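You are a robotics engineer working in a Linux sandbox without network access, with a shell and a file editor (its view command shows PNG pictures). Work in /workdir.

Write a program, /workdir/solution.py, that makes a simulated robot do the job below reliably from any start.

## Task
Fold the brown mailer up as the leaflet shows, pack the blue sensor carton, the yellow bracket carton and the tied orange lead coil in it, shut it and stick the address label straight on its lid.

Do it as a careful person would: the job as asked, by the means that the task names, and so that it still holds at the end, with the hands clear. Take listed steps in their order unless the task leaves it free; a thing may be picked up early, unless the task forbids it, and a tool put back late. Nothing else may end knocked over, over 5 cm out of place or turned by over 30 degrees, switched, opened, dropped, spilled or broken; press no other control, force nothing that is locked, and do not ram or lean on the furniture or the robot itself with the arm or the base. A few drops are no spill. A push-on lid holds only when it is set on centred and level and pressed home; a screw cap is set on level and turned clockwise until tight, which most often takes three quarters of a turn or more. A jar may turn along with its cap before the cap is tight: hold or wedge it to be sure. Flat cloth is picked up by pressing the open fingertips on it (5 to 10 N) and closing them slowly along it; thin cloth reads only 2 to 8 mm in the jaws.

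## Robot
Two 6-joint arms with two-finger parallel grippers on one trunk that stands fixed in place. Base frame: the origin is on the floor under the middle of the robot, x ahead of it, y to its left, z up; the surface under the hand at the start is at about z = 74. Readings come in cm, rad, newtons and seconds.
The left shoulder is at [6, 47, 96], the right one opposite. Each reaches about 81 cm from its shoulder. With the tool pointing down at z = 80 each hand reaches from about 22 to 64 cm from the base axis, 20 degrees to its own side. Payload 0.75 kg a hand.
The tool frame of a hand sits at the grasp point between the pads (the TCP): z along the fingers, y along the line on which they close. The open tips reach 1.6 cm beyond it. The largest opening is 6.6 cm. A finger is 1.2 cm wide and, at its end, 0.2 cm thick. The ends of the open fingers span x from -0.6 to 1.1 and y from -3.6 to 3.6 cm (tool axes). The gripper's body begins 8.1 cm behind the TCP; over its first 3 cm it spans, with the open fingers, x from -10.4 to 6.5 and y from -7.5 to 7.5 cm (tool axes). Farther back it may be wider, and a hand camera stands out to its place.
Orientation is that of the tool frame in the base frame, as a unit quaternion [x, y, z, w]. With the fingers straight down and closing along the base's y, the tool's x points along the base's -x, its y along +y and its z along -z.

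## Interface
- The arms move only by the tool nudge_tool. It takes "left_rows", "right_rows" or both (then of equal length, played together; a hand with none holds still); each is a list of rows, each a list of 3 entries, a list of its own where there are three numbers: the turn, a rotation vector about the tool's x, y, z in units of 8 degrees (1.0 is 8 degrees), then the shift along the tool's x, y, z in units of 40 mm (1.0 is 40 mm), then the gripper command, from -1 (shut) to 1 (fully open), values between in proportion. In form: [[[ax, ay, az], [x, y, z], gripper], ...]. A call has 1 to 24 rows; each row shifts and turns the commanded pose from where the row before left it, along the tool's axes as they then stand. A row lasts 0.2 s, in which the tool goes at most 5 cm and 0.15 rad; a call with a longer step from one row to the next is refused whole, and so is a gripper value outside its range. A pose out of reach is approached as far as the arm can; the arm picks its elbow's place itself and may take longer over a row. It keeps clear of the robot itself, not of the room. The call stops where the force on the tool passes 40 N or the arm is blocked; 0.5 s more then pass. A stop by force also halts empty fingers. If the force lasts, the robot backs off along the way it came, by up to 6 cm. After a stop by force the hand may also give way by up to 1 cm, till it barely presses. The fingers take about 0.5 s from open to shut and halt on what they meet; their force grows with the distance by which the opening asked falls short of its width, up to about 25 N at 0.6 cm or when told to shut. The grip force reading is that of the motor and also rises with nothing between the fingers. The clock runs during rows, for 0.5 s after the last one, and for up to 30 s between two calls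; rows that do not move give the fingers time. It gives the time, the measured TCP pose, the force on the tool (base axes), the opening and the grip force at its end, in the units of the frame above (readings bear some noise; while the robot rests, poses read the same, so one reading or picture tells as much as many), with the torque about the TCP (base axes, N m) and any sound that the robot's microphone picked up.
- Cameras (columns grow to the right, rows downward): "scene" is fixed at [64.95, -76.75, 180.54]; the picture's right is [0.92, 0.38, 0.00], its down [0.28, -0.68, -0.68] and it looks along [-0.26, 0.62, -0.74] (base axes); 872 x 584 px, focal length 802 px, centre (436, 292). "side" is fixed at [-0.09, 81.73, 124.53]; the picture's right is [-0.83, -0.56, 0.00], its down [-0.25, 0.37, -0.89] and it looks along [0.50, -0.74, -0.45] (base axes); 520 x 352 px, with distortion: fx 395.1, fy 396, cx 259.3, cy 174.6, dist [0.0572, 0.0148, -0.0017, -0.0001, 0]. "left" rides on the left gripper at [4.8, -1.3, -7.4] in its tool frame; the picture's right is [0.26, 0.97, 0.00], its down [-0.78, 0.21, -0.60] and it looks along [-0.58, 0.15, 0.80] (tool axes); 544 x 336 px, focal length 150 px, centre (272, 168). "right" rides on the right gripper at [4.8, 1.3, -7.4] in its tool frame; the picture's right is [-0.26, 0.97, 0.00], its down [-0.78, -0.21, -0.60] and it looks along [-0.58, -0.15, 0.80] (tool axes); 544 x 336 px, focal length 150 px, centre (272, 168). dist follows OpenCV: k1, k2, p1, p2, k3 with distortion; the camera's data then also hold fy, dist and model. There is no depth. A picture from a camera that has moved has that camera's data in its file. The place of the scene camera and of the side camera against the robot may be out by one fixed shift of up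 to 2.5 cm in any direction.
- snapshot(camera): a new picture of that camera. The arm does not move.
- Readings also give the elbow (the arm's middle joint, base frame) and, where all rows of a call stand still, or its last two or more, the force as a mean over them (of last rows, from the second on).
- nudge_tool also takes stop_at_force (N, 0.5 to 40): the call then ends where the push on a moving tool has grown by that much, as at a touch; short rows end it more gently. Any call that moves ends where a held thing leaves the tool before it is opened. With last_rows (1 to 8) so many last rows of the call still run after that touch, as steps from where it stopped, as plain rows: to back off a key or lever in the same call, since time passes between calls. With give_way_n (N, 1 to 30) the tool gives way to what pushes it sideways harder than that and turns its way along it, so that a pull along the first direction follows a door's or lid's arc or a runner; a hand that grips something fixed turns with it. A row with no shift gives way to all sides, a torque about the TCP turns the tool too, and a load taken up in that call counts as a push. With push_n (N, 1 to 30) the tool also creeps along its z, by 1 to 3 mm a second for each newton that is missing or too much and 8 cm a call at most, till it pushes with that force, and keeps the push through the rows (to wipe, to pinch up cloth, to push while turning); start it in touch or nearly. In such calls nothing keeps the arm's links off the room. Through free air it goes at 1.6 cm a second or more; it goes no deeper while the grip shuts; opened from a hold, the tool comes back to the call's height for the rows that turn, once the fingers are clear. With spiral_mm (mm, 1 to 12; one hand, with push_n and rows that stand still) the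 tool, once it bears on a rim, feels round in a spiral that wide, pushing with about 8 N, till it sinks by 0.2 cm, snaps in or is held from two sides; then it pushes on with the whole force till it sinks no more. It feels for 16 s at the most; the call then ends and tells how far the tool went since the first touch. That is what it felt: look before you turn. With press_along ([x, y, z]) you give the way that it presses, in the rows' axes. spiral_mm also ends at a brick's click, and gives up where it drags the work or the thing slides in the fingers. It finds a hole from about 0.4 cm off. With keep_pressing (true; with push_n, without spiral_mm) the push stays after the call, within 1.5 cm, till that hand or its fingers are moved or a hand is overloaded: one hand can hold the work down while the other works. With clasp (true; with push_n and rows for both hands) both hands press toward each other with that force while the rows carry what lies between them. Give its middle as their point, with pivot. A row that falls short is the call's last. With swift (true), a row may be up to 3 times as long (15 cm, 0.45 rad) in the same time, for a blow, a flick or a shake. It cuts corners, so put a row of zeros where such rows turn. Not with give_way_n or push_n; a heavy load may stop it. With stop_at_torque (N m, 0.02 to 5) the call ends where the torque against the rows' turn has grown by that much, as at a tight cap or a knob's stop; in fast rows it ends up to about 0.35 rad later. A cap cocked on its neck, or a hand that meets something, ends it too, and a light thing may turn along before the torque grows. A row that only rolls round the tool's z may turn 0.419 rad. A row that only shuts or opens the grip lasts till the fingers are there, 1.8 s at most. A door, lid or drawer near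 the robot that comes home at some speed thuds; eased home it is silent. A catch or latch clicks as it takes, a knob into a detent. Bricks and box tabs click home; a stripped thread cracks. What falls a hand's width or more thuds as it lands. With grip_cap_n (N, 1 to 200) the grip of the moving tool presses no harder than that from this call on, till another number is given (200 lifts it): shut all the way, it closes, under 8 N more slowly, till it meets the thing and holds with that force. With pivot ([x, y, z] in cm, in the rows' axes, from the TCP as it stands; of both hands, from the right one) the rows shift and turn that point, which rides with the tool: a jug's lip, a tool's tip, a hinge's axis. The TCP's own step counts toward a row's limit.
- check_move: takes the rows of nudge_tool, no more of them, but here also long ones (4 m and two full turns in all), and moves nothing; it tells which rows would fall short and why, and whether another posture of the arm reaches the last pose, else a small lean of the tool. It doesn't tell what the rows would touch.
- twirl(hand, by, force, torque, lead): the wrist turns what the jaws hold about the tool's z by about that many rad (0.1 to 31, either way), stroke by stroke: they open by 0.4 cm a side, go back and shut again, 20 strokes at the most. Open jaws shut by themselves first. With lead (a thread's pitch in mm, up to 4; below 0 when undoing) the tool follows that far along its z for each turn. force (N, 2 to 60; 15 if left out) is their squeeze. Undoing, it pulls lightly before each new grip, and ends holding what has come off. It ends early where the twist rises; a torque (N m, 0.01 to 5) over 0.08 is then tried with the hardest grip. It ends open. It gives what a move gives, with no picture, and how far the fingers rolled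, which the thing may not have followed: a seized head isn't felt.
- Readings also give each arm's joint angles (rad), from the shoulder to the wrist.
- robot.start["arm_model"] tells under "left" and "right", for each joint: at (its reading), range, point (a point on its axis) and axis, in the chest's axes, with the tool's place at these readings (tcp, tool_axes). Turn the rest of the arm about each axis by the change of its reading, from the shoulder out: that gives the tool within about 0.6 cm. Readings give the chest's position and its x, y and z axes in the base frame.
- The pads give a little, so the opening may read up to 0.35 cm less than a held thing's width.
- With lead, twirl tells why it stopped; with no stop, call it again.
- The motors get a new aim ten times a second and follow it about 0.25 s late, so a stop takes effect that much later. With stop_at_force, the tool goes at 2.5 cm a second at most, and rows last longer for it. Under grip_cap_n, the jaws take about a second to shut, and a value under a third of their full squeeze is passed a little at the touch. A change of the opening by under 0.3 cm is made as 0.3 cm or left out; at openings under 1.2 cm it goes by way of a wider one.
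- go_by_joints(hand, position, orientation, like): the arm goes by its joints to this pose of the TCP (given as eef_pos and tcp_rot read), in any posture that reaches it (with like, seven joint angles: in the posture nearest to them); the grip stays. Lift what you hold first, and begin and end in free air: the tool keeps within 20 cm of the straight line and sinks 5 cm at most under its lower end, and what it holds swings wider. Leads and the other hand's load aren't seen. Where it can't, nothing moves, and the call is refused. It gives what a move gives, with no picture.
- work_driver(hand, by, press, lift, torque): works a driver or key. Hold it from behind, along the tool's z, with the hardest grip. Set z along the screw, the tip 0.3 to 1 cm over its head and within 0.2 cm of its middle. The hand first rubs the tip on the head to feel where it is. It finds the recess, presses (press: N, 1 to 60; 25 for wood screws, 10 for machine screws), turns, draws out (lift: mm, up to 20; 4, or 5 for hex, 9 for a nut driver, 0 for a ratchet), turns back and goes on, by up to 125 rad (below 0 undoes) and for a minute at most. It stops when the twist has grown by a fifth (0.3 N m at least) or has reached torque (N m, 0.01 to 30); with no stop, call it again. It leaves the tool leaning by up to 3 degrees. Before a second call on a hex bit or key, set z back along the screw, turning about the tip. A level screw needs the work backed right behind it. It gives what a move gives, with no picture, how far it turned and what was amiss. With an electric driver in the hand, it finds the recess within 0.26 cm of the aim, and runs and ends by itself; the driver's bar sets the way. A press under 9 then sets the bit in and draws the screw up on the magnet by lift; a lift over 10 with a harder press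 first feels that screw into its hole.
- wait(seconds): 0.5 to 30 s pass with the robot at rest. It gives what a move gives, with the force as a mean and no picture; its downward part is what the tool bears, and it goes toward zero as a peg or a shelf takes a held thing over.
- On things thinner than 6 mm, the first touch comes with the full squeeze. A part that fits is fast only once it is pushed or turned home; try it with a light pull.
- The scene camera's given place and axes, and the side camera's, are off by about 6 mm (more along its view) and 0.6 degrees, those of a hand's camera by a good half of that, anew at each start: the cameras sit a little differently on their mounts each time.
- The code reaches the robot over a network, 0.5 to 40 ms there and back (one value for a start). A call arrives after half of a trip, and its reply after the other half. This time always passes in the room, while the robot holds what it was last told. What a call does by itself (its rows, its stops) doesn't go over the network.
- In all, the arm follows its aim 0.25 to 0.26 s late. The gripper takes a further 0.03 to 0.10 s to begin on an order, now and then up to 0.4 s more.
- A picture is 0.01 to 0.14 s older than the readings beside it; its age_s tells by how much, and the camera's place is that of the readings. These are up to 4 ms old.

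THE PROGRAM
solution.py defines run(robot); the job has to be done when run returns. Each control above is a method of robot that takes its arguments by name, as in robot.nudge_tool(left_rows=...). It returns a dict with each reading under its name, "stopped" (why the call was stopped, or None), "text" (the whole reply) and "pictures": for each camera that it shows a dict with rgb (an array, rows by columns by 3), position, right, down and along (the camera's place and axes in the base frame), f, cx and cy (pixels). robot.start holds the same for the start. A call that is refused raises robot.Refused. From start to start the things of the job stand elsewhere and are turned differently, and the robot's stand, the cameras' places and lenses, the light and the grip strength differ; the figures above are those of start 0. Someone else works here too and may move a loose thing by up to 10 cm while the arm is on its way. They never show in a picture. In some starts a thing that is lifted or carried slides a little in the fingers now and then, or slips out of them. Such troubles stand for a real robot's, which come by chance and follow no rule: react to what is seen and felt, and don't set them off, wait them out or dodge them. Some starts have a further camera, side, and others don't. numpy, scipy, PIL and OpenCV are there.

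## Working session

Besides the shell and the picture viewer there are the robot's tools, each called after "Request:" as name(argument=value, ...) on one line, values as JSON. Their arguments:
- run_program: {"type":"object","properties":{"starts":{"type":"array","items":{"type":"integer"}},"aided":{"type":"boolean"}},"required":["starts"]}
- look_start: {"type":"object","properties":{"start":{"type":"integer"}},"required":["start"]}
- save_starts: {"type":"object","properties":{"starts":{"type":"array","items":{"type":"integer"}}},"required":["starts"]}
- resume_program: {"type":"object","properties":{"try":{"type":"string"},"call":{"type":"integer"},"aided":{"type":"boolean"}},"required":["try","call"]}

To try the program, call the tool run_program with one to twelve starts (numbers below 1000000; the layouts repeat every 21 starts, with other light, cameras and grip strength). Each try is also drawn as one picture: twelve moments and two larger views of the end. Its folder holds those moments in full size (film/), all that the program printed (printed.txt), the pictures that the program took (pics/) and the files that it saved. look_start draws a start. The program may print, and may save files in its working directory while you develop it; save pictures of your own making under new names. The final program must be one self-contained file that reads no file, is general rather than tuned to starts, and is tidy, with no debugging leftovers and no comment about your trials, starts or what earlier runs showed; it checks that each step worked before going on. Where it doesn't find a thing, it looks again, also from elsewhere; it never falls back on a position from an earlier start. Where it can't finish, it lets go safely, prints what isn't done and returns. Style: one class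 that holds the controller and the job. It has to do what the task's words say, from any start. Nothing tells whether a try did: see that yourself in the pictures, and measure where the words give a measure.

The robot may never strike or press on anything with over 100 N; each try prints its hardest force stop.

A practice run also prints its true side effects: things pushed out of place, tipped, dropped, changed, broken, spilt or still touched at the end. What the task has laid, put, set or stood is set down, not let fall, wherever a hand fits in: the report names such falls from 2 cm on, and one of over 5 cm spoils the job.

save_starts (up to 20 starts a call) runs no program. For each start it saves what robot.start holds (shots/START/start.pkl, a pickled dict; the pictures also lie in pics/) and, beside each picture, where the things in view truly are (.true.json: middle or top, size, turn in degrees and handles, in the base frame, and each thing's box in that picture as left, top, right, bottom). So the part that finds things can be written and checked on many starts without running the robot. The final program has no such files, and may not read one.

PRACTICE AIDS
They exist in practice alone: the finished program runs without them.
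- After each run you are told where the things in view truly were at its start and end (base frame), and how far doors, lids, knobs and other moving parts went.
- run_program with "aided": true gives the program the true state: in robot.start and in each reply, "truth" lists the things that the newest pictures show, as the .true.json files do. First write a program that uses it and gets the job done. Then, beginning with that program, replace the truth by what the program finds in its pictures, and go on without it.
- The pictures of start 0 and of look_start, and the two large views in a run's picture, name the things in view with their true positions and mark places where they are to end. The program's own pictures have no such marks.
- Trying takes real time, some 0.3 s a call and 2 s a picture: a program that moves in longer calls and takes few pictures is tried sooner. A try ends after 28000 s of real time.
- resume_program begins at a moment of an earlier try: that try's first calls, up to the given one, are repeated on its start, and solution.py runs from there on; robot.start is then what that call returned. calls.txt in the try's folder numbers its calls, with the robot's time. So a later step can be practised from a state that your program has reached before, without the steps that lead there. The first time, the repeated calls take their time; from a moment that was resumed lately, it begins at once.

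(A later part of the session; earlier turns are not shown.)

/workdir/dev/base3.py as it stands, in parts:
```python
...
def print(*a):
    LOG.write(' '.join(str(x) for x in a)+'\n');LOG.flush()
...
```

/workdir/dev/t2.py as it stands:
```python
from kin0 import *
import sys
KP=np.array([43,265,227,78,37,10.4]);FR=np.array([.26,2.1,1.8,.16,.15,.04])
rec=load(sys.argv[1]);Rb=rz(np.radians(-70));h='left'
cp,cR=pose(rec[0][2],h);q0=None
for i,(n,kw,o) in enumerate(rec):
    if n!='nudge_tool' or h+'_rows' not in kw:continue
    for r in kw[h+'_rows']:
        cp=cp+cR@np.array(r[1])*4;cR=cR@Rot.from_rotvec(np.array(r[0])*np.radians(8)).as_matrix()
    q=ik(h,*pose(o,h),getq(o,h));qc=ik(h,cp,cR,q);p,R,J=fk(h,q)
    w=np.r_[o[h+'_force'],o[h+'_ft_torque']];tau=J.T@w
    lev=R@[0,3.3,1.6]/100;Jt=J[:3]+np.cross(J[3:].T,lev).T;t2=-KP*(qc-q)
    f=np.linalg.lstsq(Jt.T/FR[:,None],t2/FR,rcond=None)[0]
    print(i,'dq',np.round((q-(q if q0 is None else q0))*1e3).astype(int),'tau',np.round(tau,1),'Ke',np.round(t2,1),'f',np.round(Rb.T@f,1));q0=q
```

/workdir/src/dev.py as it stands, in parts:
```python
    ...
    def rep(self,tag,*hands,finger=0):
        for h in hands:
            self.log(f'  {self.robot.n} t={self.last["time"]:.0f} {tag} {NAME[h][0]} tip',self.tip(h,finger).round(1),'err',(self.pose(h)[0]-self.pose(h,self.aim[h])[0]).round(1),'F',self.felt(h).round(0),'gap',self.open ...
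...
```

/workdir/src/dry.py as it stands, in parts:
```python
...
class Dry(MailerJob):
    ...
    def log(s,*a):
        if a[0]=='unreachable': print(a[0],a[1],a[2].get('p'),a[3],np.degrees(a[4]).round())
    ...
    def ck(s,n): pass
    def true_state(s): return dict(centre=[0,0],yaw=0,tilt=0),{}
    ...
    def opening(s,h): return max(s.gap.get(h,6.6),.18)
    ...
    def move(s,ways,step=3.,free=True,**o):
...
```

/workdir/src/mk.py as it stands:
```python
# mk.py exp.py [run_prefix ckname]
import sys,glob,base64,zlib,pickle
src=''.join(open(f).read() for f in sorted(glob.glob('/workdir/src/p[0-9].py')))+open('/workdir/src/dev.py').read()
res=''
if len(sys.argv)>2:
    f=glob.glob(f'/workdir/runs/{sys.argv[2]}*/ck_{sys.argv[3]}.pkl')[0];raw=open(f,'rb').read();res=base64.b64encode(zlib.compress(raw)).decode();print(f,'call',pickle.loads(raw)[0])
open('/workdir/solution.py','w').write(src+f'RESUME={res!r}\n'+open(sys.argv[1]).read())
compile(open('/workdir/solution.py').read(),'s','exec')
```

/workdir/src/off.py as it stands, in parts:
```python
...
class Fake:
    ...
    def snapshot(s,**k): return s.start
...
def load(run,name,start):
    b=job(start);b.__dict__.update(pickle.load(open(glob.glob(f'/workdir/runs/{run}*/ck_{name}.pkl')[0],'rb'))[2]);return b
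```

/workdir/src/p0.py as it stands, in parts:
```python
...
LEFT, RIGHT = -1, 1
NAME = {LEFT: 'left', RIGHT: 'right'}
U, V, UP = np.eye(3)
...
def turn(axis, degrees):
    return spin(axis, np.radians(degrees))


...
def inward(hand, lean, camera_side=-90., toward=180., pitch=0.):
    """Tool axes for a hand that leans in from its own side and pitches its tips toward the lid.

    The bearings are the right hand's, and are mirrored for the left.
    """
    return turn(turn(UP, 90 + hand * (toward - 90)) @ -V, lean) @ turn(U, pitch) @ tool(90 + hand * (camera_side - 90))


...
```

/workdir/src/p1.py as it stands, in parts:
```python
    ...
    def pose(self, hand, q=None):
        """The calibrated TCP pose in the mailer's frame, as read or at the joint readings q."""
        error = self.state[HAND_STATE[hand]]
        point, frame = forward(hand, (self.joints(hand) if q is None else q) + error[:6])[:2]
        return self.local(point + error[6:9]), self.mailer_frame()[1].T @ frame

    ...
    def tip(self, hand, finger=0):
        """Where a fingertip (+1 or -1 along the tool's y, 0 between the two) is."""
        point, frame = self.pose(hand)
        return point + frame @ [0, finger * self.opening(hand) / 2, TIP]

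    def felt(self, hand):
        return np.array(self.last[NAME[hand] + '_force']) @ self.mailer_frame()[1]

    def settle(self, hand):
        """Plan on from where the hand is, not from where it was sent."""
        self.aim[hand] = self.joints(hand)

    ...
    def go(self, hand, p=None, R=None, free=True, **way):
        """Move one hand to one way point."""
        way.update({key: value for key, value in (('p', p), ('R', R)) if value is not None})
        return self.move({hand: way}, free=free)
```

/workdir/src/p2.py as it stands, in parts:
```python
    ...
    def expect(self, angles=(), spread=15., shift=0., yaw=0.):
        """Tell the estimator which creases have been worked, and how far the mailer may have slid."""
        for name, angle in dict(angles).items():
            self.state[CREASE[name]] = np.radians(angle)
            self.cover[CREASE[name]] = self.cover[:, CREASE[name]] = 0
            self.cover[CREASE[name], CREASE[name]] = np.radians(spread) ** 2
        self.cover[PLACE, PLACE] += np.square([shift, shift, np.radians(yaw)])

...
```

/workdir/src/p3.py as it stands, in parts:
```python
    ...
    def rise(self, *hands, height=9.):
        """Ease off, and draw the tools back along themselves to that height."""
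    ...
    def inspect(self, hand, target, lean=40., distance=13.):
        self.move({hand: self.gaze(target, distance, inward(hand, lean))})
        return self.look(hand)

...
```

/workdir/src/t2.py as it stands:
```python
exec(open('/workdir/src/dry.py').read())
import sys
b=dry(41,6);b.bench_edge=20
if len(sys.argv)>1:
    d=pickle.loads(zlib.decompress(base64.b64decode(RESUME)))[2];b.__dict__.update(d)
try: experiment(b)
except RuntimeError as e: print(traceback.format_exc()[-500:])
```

```bash
cd /workdir; python3 - <<'E'
import json,glob
f=sorted(glob.glob('runs/044*/pics/*.true.json'))
print(len(f),f[-3:])
import pickle
recs=[]
with open(glob.glob('runs/044*/rec.pkl')[0],'rb') as h:
    while True:
        try: recs.append(pickle.load(h))
        except EOFError: break
for n,name,kw,out in recs[-6:]:
    print(n,name,out.get('stopped'))
    if name=='snapshot' and n>=199 and n<=200:
        for t in out['truth']: print('  ',t)
E
```

```text
0 []
194 nudge_tool stopped in row 2 (left hand): the held thing left the tool; the commanded pose is now the measured one
195 snapshot None
196 nudge_tool None
197 snapshot None
198 nudge_tool None
199 snapshot None
   {'name': 'brown mailer', 'centre': [41.2, 6.6, 74.2], 'size': [18.6, 11.3, 0.3], 'yaw': -92.0, 'tilt': 0, 'foot_top_z': [74.0, 74.4]}
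   {'name': 'blue sensor carton', 'centre': [35.0, 38.4, 74.9], 'size': [7.4, 3.6, 1.8], 'yaw': -115.0, 'tilt': 0, 'foot_top_z': [74.0, 75.8]}
   {'name': 'brown mailer inside', 'top': [41.6, 6.6, 74.3], 'size': [14.2, 8.6], 'yaw': -92.0}
   {'name': 'yellow bracket carton', 'centre': [51.6, 23.0, 74.9], 'size': [5.6, 3.6, 1.8], 'yaw': 124.0, 'tilt': 0, 'foot_top_z': [74.0, 75.8]}
   {'name': 'tied orange lead coil', 'centre': [64.7, 34.0, 74.8], 'size': [5.2, 5.2, 1.7], 'yaw': -112.0, 'tilt': 0, 'foot_top_z': [74.0, 75.7]}
   {'name': 'address label', 'centre': [27.2, -33.1, 81.5], 'size': [6.0, 8.0, 0.0], 'yaw': -118.0, 'tilt': 0, 'foot_top_z': [81.5, 81.6]}
   {'name': 'brown mailer left inner wall', 'centre': [41.4, 15.3, 77.5], 'handles': [[41.4, 15.2, 75.4]], 'moves': 'turns', 'axis': [1.0, -0.03, 0.0], 'pivot': [41.4, 15.4, 80.3], 'now': 123.3, 'shut_open': [90.0, 0.0]}
   {'name': 'brown mailer left outer wall', 'centre': [41.5, 15.9, 77.1], 'moves': 'turns', 'axis': [1.0, -0.03, 0.0], 'pivot': [41.5, 15.9, 74.1], 'now': 90.5, 'shut_open': [90.0, 0.0]}
   {'name': 'brown mailer left wall top', 'centre': [41.5, 15.6, 80.2], 'moves': 'turns', 'axis': [1.0, -0.03, 0.0], 'pivot': [41.5, 15.9, 79.9], 'now': 54.9, 'shut_open': [90.0, 0.0]}
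   {'name': 'brown mailer left front ear', 'centre': [37.9, 15.7, 77.2], 'handles': [[39.9, 15.7, 77.1]], 'moves': 'turns', 'axis': [0.14, -0.01, -0.99], 'pivot': [35.4, 15.8, 77.1], 'now': 90.0, 'shut_open': [90.0, 0.0]}
   {'name': 'brown mailer left back ear', 'centre': [45.1, 15.5, 77.3], 'handles': [[43.1, 15.6, 77.2]], 'moves': 'turns', 'axis': [0.17, 0.0, 0.99], 'pivot': [47.6, 15.4, 77.1], 'now': 90.0, 'shut_open': [90.0, 0.0]}
   {'name': 'brown mailer right front ear', 'centre': [37.3, -2.4, 77.3], 'handles': [[39.2, -2.7, 77.2]], 'moves': 'turns', 'axis': [-0.14, 0.01, 0.99], 'pivot': [34.8, -2.1, 77.2], 'now': 85.4, 'shut_open': [90.0, 0.0]}
   {'name': 'brown mailer right back ear', 'centre': [44.5, -2.6, 77.4], 'handles': [[42.5, -2.6, 77.3]], 'moves': 'turns', 'axis': [-0.17, 0.0, -0.99], 'pivot': [47.0, -2.6, 77.2], 'now': 87.5, 'shut_open': [90.0, 0.0]}
   {'name': 'brown mailer front wall', 'centre': [35.1, 6.8, 77.0], 'moves': 'turns', 'axis': [0.03, 1.0, -0.01], 'pivot': [35.5, 6.8, 74.2], 'now': 81.9, 'shut_open': [90.0, 0.0]}
   {'name': 'brown mailer right outer wall', 'centre': [40.7, -5.6, 74.2], 'moves': 'turns', 'axis': [-1.0, 0.03, 0.0], 'pivot': [40.8, -2.7, 74.3], 'now': -1.3, 'shut_open': [90.0, 0.0]}
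   {'name': 'brown mailer back wall', 'centre': [47.3, 6.4, 77.1], 'moves': 'turns', 'axis': [-0.03, -1.0, 0.01], 'pivot': [46.8, 6.4, 74.2], 'now': 80.4, 'shut_open': [90.0, 0.0]}
```

```bash
cd /workdir/src; cat > x8.py <<'E'
def way(hand,u,z,lean,gap,pitch,v=-.6): return dict(p=[hand*u,v,z],R=inward(hand,lean,pitch=pitch),gap=gap,finger=hand)
def show(b,hand,tag,cam='scene'):
    b.robot.snapshot(camera=cam);m,a=b.true_state()
    b.log(b.robot.n,tag,'tip',b.tip(hand,hand).round(1),'F',b.felt(hand).round(),'gap %.1f %.0f'%(b.opening(hand),b.last[NAME[hand]+'_finger_force']),m['centre'],m['yaw'],m['tilt'],'ORI',[round(a.get((k,hand),-99)) for k in('outer','ridge','inner')],'ears',[round(a.get((k,hand),-99)) for k in('front ear','back ear')],'walls',[round(a.get(k,-99)) for k in('front','back')])
def st(b,hand,*ws,cam='scene',free=False):
    b.move({hand:[way(hand,*w) for w in ws]},step=1,free=free);show(b,hand,ws[-1][:2],cam)
def experiment(b):
    h=LEFT;g=-h
    b.rise(g);b.expect({'front':88,'back':84},4,shift=.3,yaw=1);b.inspect(h,[h*9,-3,2])
    R=inward(g,12,180)
    b.move({g:[dict(p=[g*6,-5.7,10],R=R,gap=3),dict(p=[g*4.5,-5.7,7]),dict(p=[g*4,-5.7,3.2],step=1)],h:[way(h,25,6,40,0,0),way(h,24,1.5,43,0,0)]})
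    b.move({g:[dict(gap=0,rows=3),dict(rows=2)]},free=False);b.rep('pinch',g);show(b,h,'pinched')
    b.settle(g);p0,R0=b.tip(g),b.pose(g)[1];piv=np.array([g*21.3,0,0])
    def tilt(a): T=turn(V,g*a);return dict(p=piv+T@(p0-piv),R=T@R0)
    b.move({g:[tilt(a) for a in (2,4,6,7)]},free=False);show(b,h,'tilted');b.rep('tilt',g)
    st(b,h,(21.5,1.6,48,0,0),(19.8,1.9,52,0,0))
    b.move({g:[tilt(a) for a in (5,3,1,0)]+[dict(F=-12*UP,rows=2)],h:[way(h,18.6,2,52,0,0)|dict(rows=4),dict(rows=2)]},free=False);show(b,h,'down')
    st(b,h,(16.6,4.7,60,0,0));st(b,h,(14.4,7.3,60,0,0),(11.8,8.6,60,2,0));st(b,h,(9.5,9,60,4,0));b.ck('up')
    for w in((7.9,8.8,60,5,0),(6.6,7.7,55,5.4,0),(6.1,6.2,50,5.4,3),(6.1,4.7,35,4.3,8),(6.5,3.8,22,3.3,12),(7.1,3.2,12,2.5,15),(7.9,2.8,6,1.6,15),(8.5,2.8,4,.8,15),(8.9,2.8,4,0,15)):
        st(b,h,w)
E
python3 mk.py x8.py 047 nudged; python3 t2.py r
```

```text
/workdir/runs/047_start20/ck_nudged.pkl call 191
st:788<experiment:802 {'l d405 wingL': 0.5}
st:788<experiment:802 {'l d405 lid': 0.4}
st:788<experiment:802 {'l d405 lid': -0.3, 'l d405 tuck': -0.2, 'l d405 wingL': 0.3}
st:788<experiment:802 {'l d405 lid': -0.2, 'l d405 tuck': -0.2, 'l d405 wingL': 0.4}
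st:788<experiment:802 {'l d405 lid': -0.2, 'l d405 tuck': -0.2, 'l d405 wingL': 0.4}
```

```bash
cd /workdir/src; sed -i 's/(6.6,7.7,55,5.4,0),(6.1,6.2,50,5.4,3),(6.1,4.7,35,4.3,8),(6.5,3.8,22,3.3,12),(7.1,3.2,12,2.5,15),(7.9,2.8,6,1.6,15),(8.5,2.8,4,.8,15),(8.9,2.8,4,0,15)/(6.6,7.7,55,5.4,3),(6.1,6.2,50,5.4,8),(6.1,4.7,35,4.3,15),(6.5,3.8,22,3.3,20),(7.1,3.2,12,2.5,23),(7.9,2.8,6,1.6,24),(8.5,2.8,4,.8,24),(8.9,2.8,4,0,24)/; s/v=-.6/v=-.3/' x8.py; python3 mk.py x8.py 047 nudged; python3 t2.py r
```

```text
/workdir/runs/047_start20/ck_nudged.pkl call 191
st:788<experiment:802 {'l limit5': 0.1}
st:788<experiment:802 {'l limit5': 0.3}
```

Request:
resume_program(try="047_start20", call=191, aided=true)

```text
start 20: the program ran to its end; ended at 397 s after 37 calls; force stops 0; side effects: pk box front is still touched; pk box left side is still touched; pk box left inner is still touched; picture: runs/048_start20/film.png
truly, at the start (base frame, cm): brown mailer middle [31.3, 0.2, 74.1], turned -87.0 degrees; blue sensor carton middle [35.0, 38.4, 74.9], turned -115.0 degrees; brown mailer inside top [31.7, 0.3, 74.3], turned -87.0 degrees; yellow bracket carton middle [44.7, 23.5, 74.9], turned 130.0 degrees; tied orange lead coil middle [64.7, 34.0, 74.8], turned -112.0 degrees; address label middle [27.2, -33.1, 81.5], turned -118.0 degrees; brown mailer back wall middle [39.8, 0.7, 74.1], turned to -0.0 degrees (shut 90.0, open 0.0); brown mailer right back ear middle [40.3, -10.8, 74.1], turned to 0.0 degrees (shut 90.0, open 0.0); brown mailer right outer wall middle [32.0, -12.0, 74.1], turned to -0.0 degrees (shut 90.0, open 0.0); brown mailer right wall top middle [32.2, -15.2, 74.1], turned to 0.0 degrees (shut 90.0, open 0.0); brown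 mailer front wall middle [22.8, -0.2, 74.1], turned to 0.0 degrees (shut 90.0, open 0.0); brown mailer right front ear middle [23.5, -11.7, 74.1], turned to -0.0 degrees (shut 90.0, open 0.0); brown mailer lid middle [48.2, 1.2, 74.1], turned to -0.0 degrees (shut 90.0, open 0.0); brown mailer right inner wall middle [32.3, -18.4, 74.1], turned to 0.0 degrees (shut 90.0, open 0.0); brown mailer right lid wing middle [48.9, -9.1, 74.1], turned to 0.0 degrees (shut 90.0, open 0.0); brown mailer left back ear middle [39.0, 12.2, 74.1], turned to 0.0 degrees (shut 90.0, open 0.0)
truly, at the end (base frame, cm): brown mailer middle [41.3, 6.1, 74.1], turned -92.0 degrees; blue sensor carton middle [35.0, 38.4, 74.9], turned -115.0 degrees; brown mailer inside top [41.7, 6.1, 74.3], turned -92.0 degrees; yellow bracket carton middle [51.6, 23.0, 74.9], turned 124.0 degrees; tied orange lead coil middle [64.7, 34.0, 74.8], turned -112.0 degrees; address label middle [27.2, -33.1, 81.5], turned -118.0 degrees; brown mailer left wall top middle [41.6, 15.2, 79.9], turned to 95.5 degrees (shut 90.0, open 0.0); brown mailer left outer wall middle [41.7, 15.5, 77.1], turned to 89.0 degrees (shut 90.0, open 0.0); brown mailer left inner wall middle [41.6, 13.9, 77.2], turned to 65.8 degrees (shut 90.0, open 0.0); brown mailer left front ear middle [38.5, 15.3, 76.9], turned to 89.4 degrees (shut 90.0, open 0.0); brown mailer front wall middle [35.6, 6.3, 77.0], turned to 89.6 degrees (shut 90.0, open 0.0); brown mailer left back ear middle [45.0, 15.0, 77.1], turned to 89.4 degrees (shut 90.0, open 0.0); brown mailer right front ear middle [37.8, -2.9, 76.9], turned to 85.3 degrees (shut 90.0, open 0.0); brown mailer right back ear middle [44.4, -3.1, 77.1], turned to 87.5 degrees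 (shut 90.0, open 0.0); brown mailer left lid wing middle [48.2, 16.2, 85.5], turned to 1.3 degrees (shut 90.0, open 0.0); brown mailer right outer wall middle [40.9, -6.1, 74.1], turned to -0.0 degrees (shut 90.0, open 0.0)
truly, parts that move: brown mailer back wall turns from 90 (shut) to 0 (open) degrees: -0 at the start, -0 to 92.4 on the way, 82.5 at the end; brown mailer right back ear turns from 90 (shut) to 0 (open) degrees: 0 at the start, 0 to 87.6 on the way, 87.5 at the end; brown mailer right outer wall turns from 90 (shut) to 0 (open) degrees: -0 at the start, -2.5 to -0 on the way, -0 at the end; brown mailer right wall top turns from 90 (shut) to 0 (open) degrees: 0 at the start, 0 to 2 on the way, 2 at the end; brown mailer front wall turns from 90 (shut) to 0 (open) degrees: 0 at the start, 0 to 92.4 on the way, 89.6 at the end; brown mailer right front ear turns from 90 (shut) to 0 (open) degrees: -0 at the start, -0 to 85.4 on the way, 85.3 at the end; brown mailer lid turns from 90 (shut) to 0 (open) degrees: -0 at the start, -0 to -0 on the way, 0 at the end; brown mailer right inner wall turns from 90 (shut) to 0 (open) degrees: 0 at the start, 0 to 1.1 on the way, 1.1 at the end
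```

```bash
cd /workdir; ./L 200
```

```text
/workdir/runs/048_start20
 look pic57 l ok 229 0.25 [ 41.    6.4 -91.5] err [ 0.1 -0.1 -0.5] front=90(90) back=85(84) fearL=88 bearL=84 fearR=74(85) bearR=76(88)
  197 t=378 pinch r tip [ 4.  -5.6  3.1] err [-0.   0.1 -0.1] F [-7.  4.  1.] gap 0.18 32.4
198 pinched tip [-23.6  -0.2   1.6] F [-1. -2.  2.] gap 0.0 26 [41.2, 6.5, 74.3] -91.0 0 ORI [1, 0, 0] ears [80, -99] walls [90, 83]
200 tilted tip [-23.6  -0.2   1.6] F [-0. -3.  2.] gap 0.0 26 [41.2, 6.5, 76.6] -92.0 7 ORI [1, 0, 0] ears [80, -99] walls [86, 83]
  200 t=379 tilt r tip [ 4.3 -5.6  5.2] err [-0.1  0.   0.1] F [-5.  4. -2.] gap 0.18 33.0
202 (19.8, 1.9) tip [-19.7  -0.2   1.8] F [-1. -3.  2.] gap 0.0 26 [41.2, 6.5, 76.6] -92.0 7 ORI [1, 0, 0] ears [80, -99] walls [86, 83]
204 down tip [-18.7  -0.3   2. ] F [-2. -2. -2.] gap 0.0 26 [41.4, 6.0, 74.1] -93.0 0 ORI [14, 9, 8] ears [80, 85] walls [90, 82]
206 (16.6, 4.7) tip [-16.8  -0.    4.7] F [-2. -3. -2.] gap 0.0 26 [41.4, 6.0, 74.1] -93.0 0 ORI [24, 13, 12] ears [81, 85] walls [89, 82]
208 (11.8, 8.6) tip [-11.7  -0.3   8.5] F [-2. -0. -3.] gap 2.0 0 [41.4, 6.0, 74.1] -92.0 0 ORI [67, 6, 6] ears [88, 85] walls [89, -99]
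210 (9.5, 9) tip [-9.5 -0.2  8.7] F [-1. -3.  1.] gap 4.0 0 [41.4, 6.0, 74.1] -92.0 0 ORI [81, 6, 5] ears [89, 88] walls [90, -99]
== ck up 210 t=387
212 (7.9, 8.8) tip [-8.1 -0.4  8.4] F [-3. -2.  2.] gap 5.0 0 [41.4, 6.0, 74.1] -92.0 0 ORI [90, 7, 5] ears [90, 90] walls [90, -99]
214 (6.6, 7.7) tip [-7.2  0.1  7.6] F [-5.  2. -1.] gap 5.4 0 [41.4, 6.0, 74.1] -93.0 0 ORI [90, 29, 11] ears [90, 91] walls [90, -99]
216 (6.1, 6.2) tip [-6.3  0.   6.5] F [-1.  3.  3.] gap 5.4 0 [41.4, 6.0, 74.1] -93.0 0 ORI [90, 68, 11] ears [90, 90] walls [90, -99]
218 (6.1, 4.7) tip [-6.   0.1  5.5] F [-2. -0.  4.] gap 4.3 1 [41.4, 6.0, 74.1] -93.0 0 ORI [90, 84, 28] ears [90, 90] walls [90, -99]
220 (6.5, 3.8) tip [-6.2 -0.   4.6] F [-0.  0.  3.] gap 3.3 1 [41.3, 6.1, 74.1] -92.0 0 ORI [90, 92, 42] ears [90, 90] walls [90, -99]
222 (7.1, 3.2) tip [-6.7 -0.3  3.3] F [-0. -1.  4.] gap 2.3 2 [41.3, 6.1, 74.1] -92.0 0 ORI [89, 96, 63] ears [89, 90] walls [90, -99]
224 (7.9, 2.8) tip [-6.8 -0.3  3.2] F [ 2. -2.  6.] gap 1.9 14 [41.3, 6.1, 74.1] -92.0 0 ORI [89, 96, 65] ears [89, 90] walls [90, -99]
226 (8.5, 2.8) tip [-6.9 -0.3  3.2] F [ 3. -3.  6.] gap 1.8 33 [41.3, 6.1, 74.1] -92.0 0 ORI [89, 96, 65] ears [89, 90] walls [90, -99]
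228 (8.9, 2.8) tip [-6.9 -0.3  3.2] F [5. 2. 7.] gap 1.8 32 [41.3, 6.1, 74.1] -92.0 0 ORI [89, 96, 66] ears [89, 89] walls [90, -99]
end t=397 calls 228
```

```bash
cd /workdir/src; head -7 x8.py | sed '/def experiment/,$d' > xh.py; cat xh.py > x9.py; cat >> x9.py <<'E'
def experiment(b):
    h=LEFT
    st(b,h,(7.9,8.8,60,5,0),(6.6,7.7,55,5.4,3),(6.1,6.2,50,5.4,8))
    st(b,h,(6.1,4.7,35,4.3,15),(6.3,3.6,20,3.5,20))
    st(b,h,(6.4,2.4,8,3.4,23),(6.5,1.1,0,3.4,24));b.ck('deep')
    for w in((7.2,1.3,-4,2.6,24),(7.8,1.5,-4,1.9,24),(8.3,1.7,-4,1.3,24),(8.7,1.7,-4,.7,24),(8.6,1.2,0,1.1,24),(7.5,1.5,0,3,24)):
        st(b,h,w)
E
python3 mk.py x9.py 048 up; python3 t2.py r
```

```text
/workdir/runs/048_start20/ck_up.pkl call 210
st:788<experiment:792 {'l limit5': 0.1}
st:788<experiment:793 {'l rail hand': 0.0}
st:788<experiment:795 {'l rail hand': 0.2}
st:788<experiment:795 {'l rail hand': 0.0}
st:788<experiment:795 {'l rail hand': -0.1}
st:788<experiment:795 {'l rail hand': 0.0}
st:788<experiment:795 {'l rail hand': 0.6}
```

Request:
resume_program(try="048_start20", call=210, aided=true)

```text
start 20: the program ran to its end; ended at 398 s after 18 calls; force stops 0; side effects: pk box front is still touched; picture: runs/049_start20/film.png
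truly, at the start (base frame, cm): brown mailer middle [31.3, 0.2, 74.1], turned -87.0 degrees; blue sensor carton middle [35.0, 38.4, 74.9], turned -115.0 degrees; brown mailer inside top [31.7, 0.3, 74.3], turned -87.0 degrees; yellow bracket carton middle [44.7, 23.5, 74.9], turned 130.0 degrees; tied orange lead coil middle [64.7, 34.0, 74.8], turned -112.0 degrees; address label middle [27.2, -33.1, 81.5], turned -118.0 degrees; brown mailer back wall middle [39.8, 0.7, 74.1], turned to -0.0 degrees (shut 90.0, open 0.0); brown mailer right back ear middle [40.3, -10.8, 74.1], turned to 0.0 degrees (shut 90.0, open 0.0); brown mailer right outer wall middle [32.0, -12.0, 74.1], turned to -0.0 degrees (shut 90.0, open 0.0); brown mailer right wall top middle [32.2, -15.2, 74.1], turned to 0.0 degrees (shut 90.0, open 0.0); brown mailer front wall middle [22.8, -0.2, 74.1], turned to 0.0 degrees (shut 90.0, open 0.0); brown mailer right front ear middle [23.5, -11.7, 74.1], turned to -0.0 degrees (shut 90.0, open 0.0); brown mailer lid middle [48.2, 1.2, 74.1], turned to -0.0 degrees (shut 90.0, open 0.0); brown mailer right inner wall middle [32.3, -18.4, 74.1], turned to 0.0 degrees (shut 90.0, open 0.0); brown mailer right lid wing middle [48.9, -9.1, 74.1], turned to 0.0 degrees (shut 90.0, open 0.0); brown mailer left back ear middle [39.0, 12.2, 74.1], turned to 0.0 degrees (shut 90.0, open 0.0)
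truly, at the end (base frame, cm): brown mailer middle [40.8, 6.5, 74.2], turned -91.0 degrees; blue sensor carton middle [35.0, 38.4, 74.9], turned -115.0 degrees; brown mailer inside top [41.2, 6.5, 74.3], turned -91.0 degrees; yellow bracket carton middle [51.6, 23.0, 74.9], turned 124.0 degrees; tied orange lead coil middle [64.7, 34.0, 74.8], turned -112.0 degrees; address label middle [27.2, -33.1, 81.5], turned -118.0 degrees; brown mailer left outer wall middle [41.0, 15.9, 77.1], turned to 89.6 degrees (shut 90.0, open 0.0); brown mailer left inner wall middle [41.0, 15.2, 77.3], turned to 101.7 degrees (shut 90.0, open 0.0); brown mailer left front ear middle [37.8, 15.6, 76.9], turned to 89.5 degrees (shut 90.0, open 0.0); brown mailer left wall top middle [41.0, 15.6, 80.0], turned to 77.4 degrees (shut 90.0, open 0.0); brown mailer left back ear middle [44.5, 15.5, 77.2], turned to 89.5 degrees (shut 90.0, open 0.0); brown mailer front wall middle [35.2, 6.7, 77.0], turned to 89.5 degrees (shut 90.0, open 0.0); brown mailer right front ear middle [37.4, -2.6, 77.0], turned to 85.3 degrees (shut 90.0, open 0.0); brown mailer right back ear middle [44.1, -2.6, 77.2], turned to 87.4 degrees (shut 90.0, open 0.0); brown mailer right outer wall middle [40.6, -5.7, 74.2], turned to -0.3 degrees (shut 90.0, open 0.0); brown mailer left lid wing middle [47.9, 16.7, 85.5], turned to 1.3 degrees (shut 90.0, open 0.0)
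truly, parts that move: brown mailer back wall turns from 90 (shut) to 0 (open) degrees: -0 at the start, -0 to 84.7 on the way, 83.9 at the end; brown mailer right back ear turns from 90 (shut) to 0 (open) degrees: 0 at the start, 0 to 87.5 on the way, 87.4 at the end; brown mailer right outer wall turns from 90 (shut) to 0 (open) degrees: -0 at the start, -2.5 to 0.1 on the way, -0.3 at the end; brown mailer right wall top turns from 90 (shut) to 0 (open) degrees: 0 at the start, 0 to 2 on the way, 2 at the end; brown mailer front wall turns from 90 (shut) to 0 (open) degrees: 0 at the start, 0 to 90.3 on the way, 89.5 at the end; brown mailer right front ear turns from 90 (shut) to 0 (open) degrees: -0 at the start, -0 to 85.4 on the way, 85.3 at the end; brown mailer lid turns from 90 (shut) to 0 (open) degrees: -0 at the start, -0 to -0 on the way, 0 at the end; brown mailer right inner wall turns from 90 (shut) to 0 (open) degrees: 0 at the start, 0 to 0 on the way, 0 at the end
```

```bash
cd /workdir; ./L 200
```

```text
/workdir/runs/049_start20
212 (6.1, 6.2) tip [-6.2  0.   6.7] F [1. 3. 1.] gap 5.5 1 [41.4, 6.0, 74.1] -92.0 0 ORI [90, 64, 11] ears [90, 90] walls [90, -99]
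214 (6.3, 3.6) tip [-6.  -0.2  4.1] F [-3. -1.  5.] gap 3.5 1 [41.4, 6.0, 74.1] -92.0 0 ORI [88, 90, 50] ears [89, 89] walls [90, -99]
216 (6.5, 1.1) tip [-6.1 -0.3  1.3] F [-3. -3.  7.] gap 3.5 0 [41.4, 6.0, 74.2] -92.0 0 ORI [89, 90, 73] ears [89, 89] walls [90, 84]
== ck deep 216 t=392
218 (7.2, 1.3) tip [-6.4 -0.3  1.5] F [ 2. -1.  5.] gap 2.6 2 [41.3, 6.2, 74.2] -92.0 0 ORI [89, 86, 79] ears [89, 89] walls [90, 84]
220 (7.8, 1.5) tip [-6.9 -0.4  1.6] F [ 9.  1. -2.] gap 1.9 6 [41.2, 6.3, 74.2] -92.0 0 ORI [89, 78, 91] ears [89, 89] walls [89, 84]
!!! stopped in row 1 (left hand): the held thing left the tool; the commanded pose is now the measured one []
222 (8.3, 1.7) tip [-7.7 -0.5  1.6] F [2. 1. 0.] gap 1.3 0 [41.1, 6.3, 74.2] -92.0 0 ORI [90, 73, 106] ears [90, 90] walls [89, 84]
224 (8.7, 1.7) tip [-8.  -0.7  1.7] F [ 7.  3. -0.] gap 0.9 12 [40.9, 6.5, 74.2] -91.0 0 ORI [90, 75, 106] ears [90, 90] walls [89, 84]
226 (8.6, 1.2) tip [-8.1 -0.7  1.1] F [ 6.  2. -0.] gap 1.1 2 [40.8, 6.6, 74.2] -91.0 0 ORI [90, 78, 103] ears [90, 90] walls [90, 84]
228 (7.5, 1.5) tip [-7.7 -0.6  1. ] F [-1.  1. -3.] gap 3.0 0 [40.8, 6.5, 74.2] -91.0 0 ORI [90, 77, 102] ears [90, 90] walls [90, -99]
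end t=398 calls 228
```

```bash
cd /workdir; cat > txt.py <<'E'
import glob,pickle,sys
with open(glob.glob('/workdir/runs/%s*/rec.pkl'%sys.argv[1])[0],'rb') as h:
    while True:
        try: n,name,kw,out=pickle.load(h)
        except EOFError: break
        if name=='snapshot': continue
        L=[l for l in out['text'].split('\n') if not l.startswith(('left_','right_','time','chest','truth'))]
        L=[l for l in L if l.strip() and 'picture' not in l]
        if L: print(n,[l[:150] for l in L],[k for k in out if not k.startswith(('left_','right_','chest','time','stopped','text','truth'))])
E
python3 txt.py 049; python3 sheet.py last scene 3 2 330,150,560,370 5 8
```

```text
211 ["left joints allow a turn about the tool's z of: [2.094, -4.014]"] ["left joints allow a turn about the tool's z of"]
213 ["left joints allow a turn about the tool's z of: [3.84, -2.269]"] ["left joints allow a turn about the tool's z of"]
215 ["left joints allow a turn about the tool's z of: [4.538, -1.571]"] ["left joints allow a turn about the tool's z of"]
217 ["left joints allow a turn about the tool's z of: [4.363, -1.571]"] ["left joints allow a turn about the tool's z of"]
219 ["left joints allow a turn about the tool's z of: [4.363, -1.571]"] ["left joints allow a turn about the tool's z of"]
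221 ["left joints allow a turn about the tool's z of: [4.363, -1.571]", 'stopped in row 1 (left hand): the held thing left the tool; the commanded pose is now the measured one'] ["left joints allow a turn about the tool's z of"]
223 ["left joints allow a turn about the tool's z of: [4.363, -1.571]"] ["left joints allow a turn about the tool's z of"]
225 ["left joints allow a turn about the tool's z of: [4.538, -1.571]"] ["left joints allow a turn about the tool's z of"]
227 ["left joints allow a turn about the tool's z of: [4.363, -1.571]"] ["left joints allow a turn about the tool's z of"]Traceback (most recent call last):
  File "/workdir/sheet.py", line 22, in <module>
    cv2.imwrite('/workdir/v/s.png',np.vstack([np.hstack(ims[i:i+cols]) for i in range(0,len(ims),cols)]))
                                   ~~~~~~~~~^^^^^^^^^^^^^^^^^^^^^^^^^^^^^^^^^^^^^^^^^^^^^^^^^^^^^^^^^^^^
    return _nx.concatenate(arrs, 0, dtype=dtype, casting=casting)
           ~~~~~~~~~~~~~~~^^^^^^^^^^^^^^^^^^^^^^^^^^^^^^^^^^^^^^^
ValueError: need at least one array to concatenate
```

View /workdir/v/s.png

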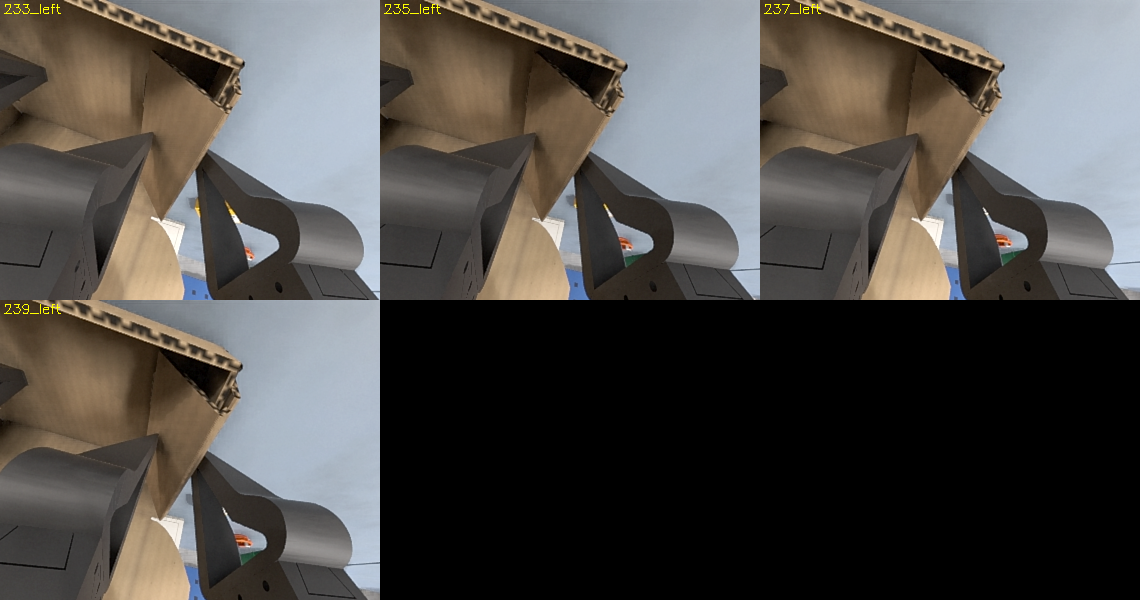

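```bash
cd /workdir/src; cat ../sheet.py | head -30; cat xh.py > x10.py; cat >> x10.py <<'E'
def experiment(b):
    h=LEFT
    for w in((7.2,1.3,-4,2.6,24),(7.8,1.5,-4,1.9,24),(8.3,1.7,-4,1.3,24),(8.7,1.7,-4,.7,24),(8.6,1.2,0,1.1,24),(7.5,1.5,0,3,24)):
        b.move({h:way(h,*w)},step=1,free=False)
    show(b,h,'open','left')
    st(b,h,(7.5,8,0,3,24),cam='left');b.ck('caught')
    b.move({h:[dict(p=[h*8.9,-.3,7.5],R=inward(h,10,pitch=15),gap=0),dict(p=[h*8.9,-.3,6.3],step=.6)]},free=False);show(b,h,'top','left')
    for f in (6,12,20,28):
        b.go(h,F=-f*UP,rows=3,free=False);b.log(b.last['text'][-200:].split('\n')[-1]);show(b,h,f)
    b.rise(h,height=12);b.rise(-h,height=3.3);b.go(-h,gap=3,rows=3);b.rise(-h,height=12);show(b,h,'free');b.inspect(h,[h*5,0,3]);b.inspect(-h,[h*3,0,3],lean=45,distance=11);b.ck('left');show(b,h,'end')
E
python3 mk.py x10.py 049 deep; python3 t2.py r
```

```text
import sys,glob,cv2,numpy as np
# sheet.py run cam cols scale [crop x0,y0,x1,y1 | -] [from to]
run,cam,cols,sc=sys.argv[1],sys.argv[2],int(sys.argv[3]),float(sys.argv[4])
d=sorted(glob.glob(f'/workdir/runs/*'))[-1] if run=='last' else glob.glob(f'/workdir/runs/{run}*')[0]
fs=[f for f in sorted(glob.glob(d+'/pics/*.png')) if any(f.endswith('_'+c+'.png') for c in cam.split(','))]
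num=lambda f:int(f.split('/')[-1].split('_')[0])
fs.sort(key=num)
if len(sys.argv)>6:
    if ',' in sys.argv[6]: fs=[f for f in fs if num(f) in map(int,sys.argv[6].split(','))]
    else: fs=[f for f in fs if int(sys.argv[6])<=num(f)<=(int(sys.argv[7]) if len(sys.argv)>7 else 1e9)]
else: fs=[f for f in fs if num(f)>0]
ims=[]
for f in fs:
    im=cv2.imread(f)
    if len(sys.argv)>5 and sys.argv[5]!='-':
        x0,y0,x1,y1=map(int,sys.argv[5].split(','));im=im[y0:y1,x0:x1]
    im=cv2.resize(im,None,fx=sc,fy=sc,interpolation=cv2.INTER_AREA if sc<1 else cv2.INTER_CUBIC)
    if ims and im.shape!=ims[0].shape: im=cv2.resize(im,ims[0].shape[1::-1],interpolation=cv2.INTER_AREA)
    im=(255*(im/255.)**0.8).astype('u1')
    cv2.putText(im,f.split('/')[-1][:-4],(3,13),0,.45,(0,255,255),1);ims.append(im)
while len(ims)%cols: ims.append(ims[0]*0)
cv2.imwrite('/workdir/v/s.png',np.vstack([np.hstack(ims[i:i+cols]) for i in range(0,len(ims),cols)]))
print(d,len(fs))
/workdir/runs/049_start20/ck_deep.pkl call 216
experiment:792 {'l rail hand': 0.2}
experiment:792 {'l rail hand': 0.0}
experiment:792 {'l rail hand': -0.1}
experiment:792 {'l rail hand': 0.0}
experiment:792 {'l rail hand': 0.6}
st:788<experiment:794 {'l rail hand': 0.6}
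inspect:640<experiment:798 {'r finger wingR': 0.4}
```

Request:
resume_program(try="049_start20", call=216, aided=true)

```text
start 20: the program ran to its end; ended at 416 s after 29 calls; force stops 0; side effects: none; picture: runs/050_start20/film.png
truly, at the start (base frame, cm): brown mailer middle [31.3, 0.2, 74.1], turned -87.0 degrees; blue sensor carton middle [35.0, 38.4, 74.9], turned -115.0 degrees; brown mailer inside top [31.7, 0.3, 74.3], turned -87.0 degrees; yellow bracket carton middle [44.7, 23.5, 74.9], turned 130.0 degrees; tied orange lead coil middle [64.7, 34.0, 74.8], turned -112.0 degrees; address label middle [27.2, -33.1, 81.5], turned -118.0 degrees; brown mailer back wall middle [39.8, 0.7, 74.1], turned to -0.0 degrees (shut 90.0, open 0.0); brown mailer right back ear middle [40.3, -10.8, 74.1], turned to 0.0 degrees (shut 90.0, open 0.0); brown mailer right outer wall middle [32.0, -12.0, 74.1], turned to -0.0 degrees (shut 90.0, open 0.0); brown mailer right wall top middle [32.2, -15.2, 74.1], turned to 0.0 degrees (shut 90.0, open 0.0); brown mailer front wall middle [22.8, -0.2, 74.1], turned to 0.0 degrees (shut 90.0, open 0.0); brown mailer right front ear middle [23.5, -11.7, 74.1], turned to -0.0 degrees (shut 90.0, open 0.0); brown mailer lid middle [48.2, 1.2, 74.1], turned to -0.0 degrees (shut 90.0, open 0.0); brown mailer right inner wall middle [32.3, -18.4, 74.1], turned to 0.0 degrees (shut 90.0, open 0.0); brown mailer right lid wing middle [48.9, -9.1, 74.1], turned to 0.0 degrees (shut 90.0, open 0.0); brown mailer left back ear middle [39.0, 12.2, 74.1], turned to 0.0 degrees (shut 90.0, open 0.0)
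truly, at the end (base frame, cm): brown mailer middle [41.4, 6.8, 74.3], turned -92.0 degrees; blue sensor carton middle [35.0, 38.4, 74.9], turned -115.0 degrees; brown mailer inside top [41.8, 6.8, 74.5], turned -92.0 degrees; yellow bracket carton middle [51.6, 23.0, 74.9], turned 124.0 degrees; tied orange lead coil middle [64.7, 34.0, 74.8], turned -112.0 degrees; address label middle [27.2, -33.1, 81.5], turned -118.0 degrees; brown mailer right lid wing middle [48.5, -3.5, 85.7], turned to 0.0 degrees (shut 90.0, open 0.0); brown mailer left lid wing middle [49.1, 17.1, 85.4], turned to 1.3 degrees (shut 90.0, open 0.0); brown mailer lid middle [48.8, 6.8, 85.5], turned to 0.0 degrees (shut 90.0, open 0.0); brown mailer left inner wall middle [41.7, 17.8, 80.2], turned to 60.0 degrees (shut 90.0, open 0.0); brown mailer left wall top middle [41.8, 20.3, 78.6], turned to 47.8 degrees (shut 90.0, open 0.0); brown mailer tuck flap middle [50.1, 6.9, 93.4], turned to -0.0 degrees (shut 90.0, open 0.0); brown mailer right back ear middle [44.7, -2.3, 77.6], turned to 87.4 degrees (shut 90.0, open 0.0); brown mailer left back ear middle [45.3, 16.2, 77.3], turned to 81.2 degrees (shut 90.0, open 0.0); brown mailer left outer wall middle [41.7, 18.3, 76.2], turned to 45.3 degrees (shut 90.0, open 0.0); brown mailer back wall middle [47.5, 6.7, 77.2], turned to 80.9 degrees (shut 90.0, open 0.0)
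truly, parts that move: brown mailer back wall turns from 90 (shut) to 0 (open) degrees: -0 at the start, -0 to 84.1 on the way, 80.9 at the end; brown mailer right back ear turns from 90 (shut) to 0 (open) degrees: 0 at the start, 0 to 87.5 on the way, 87.4 at the end; brown mailer right outer wall turns from 90 (shut) to 0 (open) degrees: -0 at the start, -3.7 to -0 on the way, -3.7 at the end; brown mailer right wall top turns from 90 (shut) to 0 (open) degrees: 0 at the start, 0 to 0 on the way, 0 at the end; brown mailer front wall turns from 90 (shut) to 0 (open) degrees: 0 at the start, 0 to 89.8 on the way, 83.2 at the end; brown mailer right front ear turns from 90 (shut) to 0 (open) degrees: -0 at the start, -0 to 85.4 on the way, 85.3 at the end; brown mailer lid turns from 90 (shut) to 0 (open) degrees: -0 at the start, -0 to -0 on the way, 0 at the end; brown mailer right inner wall turns from 90 (shut) to 0 (open) degrees: 0 at the start, 0 to 0 on the way, 0 at the end
```

```bash
cd /workdir; ./L 200; python3 txt.py 050 | grep -v "joints allow.*\]\"\] \[\"left" ; ls runs/050*/pics | grep png
```

```text
/workdir/runs/050_start20
!!! stopped in row 1 (left hand): the held thing left the tool; the commanded pose is now the measured one []
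!!! stopped in row 2 (left hand): the held thing left the tool; the commanded pose is now the measured one []
223 open tip [-7.2 -0.7  1.3] F [-1.  0. -3.] gap 3.1 0 [40.9, 6.5, 74.2] -91.0 0 ORI [89, 70, 101] ears [90, 89] walls [90, 84]
225 (7.5, 8) tip [-7.6 -0.7  7.6] F [-0. -1. -3.] gap 3.0 0 [40.8, 6.5, 74.2] -91.0 0 ORI [51, 48, 61] ears [86, 85] walls [90, -99]
== ck caught 225 t=400
227 top tip [-9.  -0.4  6.2] F [-1. -1.  6.] gap 0.0 23 [40.9, 6.5, 74.2] -91.0 0 ORI [48, 53, 66] ears [86, 86] walls [90, -99]
chest axes: [[1.0, 0.0, 0.0], [0.0, 1.0, 0.0], [0.0, 0.0, 1.0]]
229 6 tip [-9.  -0.4  6.1] F [-1. -1.  3.] gap 0.0 23 [40.9, 6.5, 74.2] -91.0 0 ORI [48, 53, 66] ears [86, 86] walls [90, -99]
chest axes: [[1.0, 0.0, 0.0001], [0.0, 1.0, 0.0], [-0.0001, 0.0, 1.0]]
231 12 tip [-9.1 -0.4  6.1] F [-1.  2. 10.] gap 0.0 23 [40.9, 6.5, 74.2] -91.0 0 ORI [47, 53, 66] ears [86, 84] walls [90, -99]
chest axes: [[1.0, 0.0, 0.0001], [0.0, 1.0, 0.0], [-0.0001, 0.0, 1.0]]
233 20 tip [-9.2 -0.4  6.1] F [ 0.  5. 16.] gap 0.0 23 [40.9, 6.5, 74.2] -91.0 0 ORI [46, 53, 66] ears [86, 82] walls [90, -99]
chest axes: [[1.0, 0.0, 0.0001], [0.0, 1.0, 0.0001], [-0.0001, -0.0001, 1.0]]
235 28 tip [-9.3 -0.5  6.1] F [ 2.  6. 17.] gap 0.0 23 [40.8, 6.5, 74.2] -91.0 0 ORI [45, 54, 66] ears [86, 81] walls [90, -99]
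240 free tip [-10.2  -2.4  11.7] F [ 3.  3. -1.] gap 0.0 23 [41.4, 6.8, 74.3] -92.0 1 ORI [45, 48, 60] ears [80, 81] walls [83, -99]
 look pic76 l BAD 84 0.62 [ 41.2   6.6 -91.1] err [-0.2 -0.2  0.9] front=90(83) back=85 fearL=88(80) bearL=84(81) outerL=-0(45) ridgeL=-0(48) innerL=-0(60) fearR=74(85) bearR=76
 look pic77 r BAD 90 0.75 [ 41.2   6.9 -91.9] err [-0.2  0.1  0.1] front=90 back=85(81) fearL=88 bearL=84(81) outerL=-0(45) ridgeL=-0(48) innerL=-0(60) fearR=74 bearR=78(87)
== ck left 244 t=416
245 end tip [-10.7   3.2  14.7] F [-0. -4.  0.] gap 6.6 0 [41.4, 6.8, 74.3] -92.0 1 ORI [45, 48, 60] ears [-99, 81] walls [-99, 81]
end t=416 calls 245
218 ["left joints allow a turn about the tool's z of: [4.363, -1.571]", 'stopped in row 1 (left hand): the held thing left the tool; the commanded pose is now the measured one'] ["left joints allow a turn about the tool's z of"]
219 ["left joints allow a turn about the tool's z of: [4.363, -1.571]", 'stopped in row 2 (left hand): the held thing left the tool; the commanded pose is now the measured one'] ["left joints allow a turn about the tool's z of"]
237 ["right joints allow a turn about the tool's z of: [0.524, -5.585]"] ["right joints allow a turn about the tool's z of"]
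238 ["right joints allow a turn about the tool's z of: [0.524, -5.585]"] ["right joints allow a turn about the tool's z of"]
239 ["right joints allow a turn about the tool's z of: [0.524, -5.585]"] ["right joints allow a turn about the tool's z of"]
243 ["right joints allow a turn about the tool's z of: [2.967, -3.142]"] ["right joints allow a turn about the tool's z of"]
264_scene.png
271_left.png
273_left.png
275_left.png
277_scene.png
279_scene.png
281_scene.png
283_scene.png
288_scene.png
290_left.png
292_right.png
293_scene.png
```

```bash
cd /workdir/src; cat xh.py > x10.py; cat >> x10.py <<'E'
def push(b,h,*ws,**k):
    for _ in range(4):
        if b.move({h:[way(h,*w)|k for w in ws]},step=1,free=False): break
        ws=ws[-1:]
def experiment(b):
    h=LEFT
    push(b,h,(7.2,1.3,-4,2.6,24),(7.8,1.5,-4,1.9,24),(8.3,1.7,-4,1.2,24),(8.7,1.7,-4,.5,24),rows=2);show(b,h,'squeezed')
    push(b,h,(8.9,1.7,-2,0,24),rows=3);show(b,h,'hard')
    b.settle(h);p=b.tip(h,h)
    b.move({h:[dict(p=p,finger=h,gap=1.6,F=5*h*U,rows=3)]},free=False);show(b,h,'inner only')
    b.move({h:[dict(p=p-.9*UP,finger=h,step=.3)]},free=False);show(b,h,'down','left')
    b.move({h:[dict(p=[h*7,-.3,1.5],finger=h,gap=4,F=[0,0,0],step=.6)]},free=False);show(b,h,'open','left')
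    st(b,h,(7.3,8,0,4,24),cam='left');b.ck('caught')
    b.move({h:[dict(p=[h*8.9,-.3,7.5],R=inward(h,10,pitch=15),gap=0),dict(p=[h*8.9,-.3,6.3],step=.6)]},free=False);show(b,h,'top','left')
    for f in (6,12,20,28):
        b.go(h,F=-f*UP,rows=3,free=False);show(b,h,f)
    b.rise(h,height=12);b.settle(-h);b.go(-h,F=[0,0,0],gap=3,rows=3);b.rise(-h,height=12);show(b,h,'free');b.ck('left')
E
python3 mk.py x10.py 049 deep; sed -i "s/if l.strip() and 'picture' not in l/if l.strip() and 'picture' not in l and 'joints allow' not in l/; s/,\[k for k in out if not k.startswith(('left_'/,[k for k in out if not k.startswith(('left ','right ','left_'/" ../txt.py
```

```text
/workdir/runs/049_start20/ck_deep.pkl call 216
```

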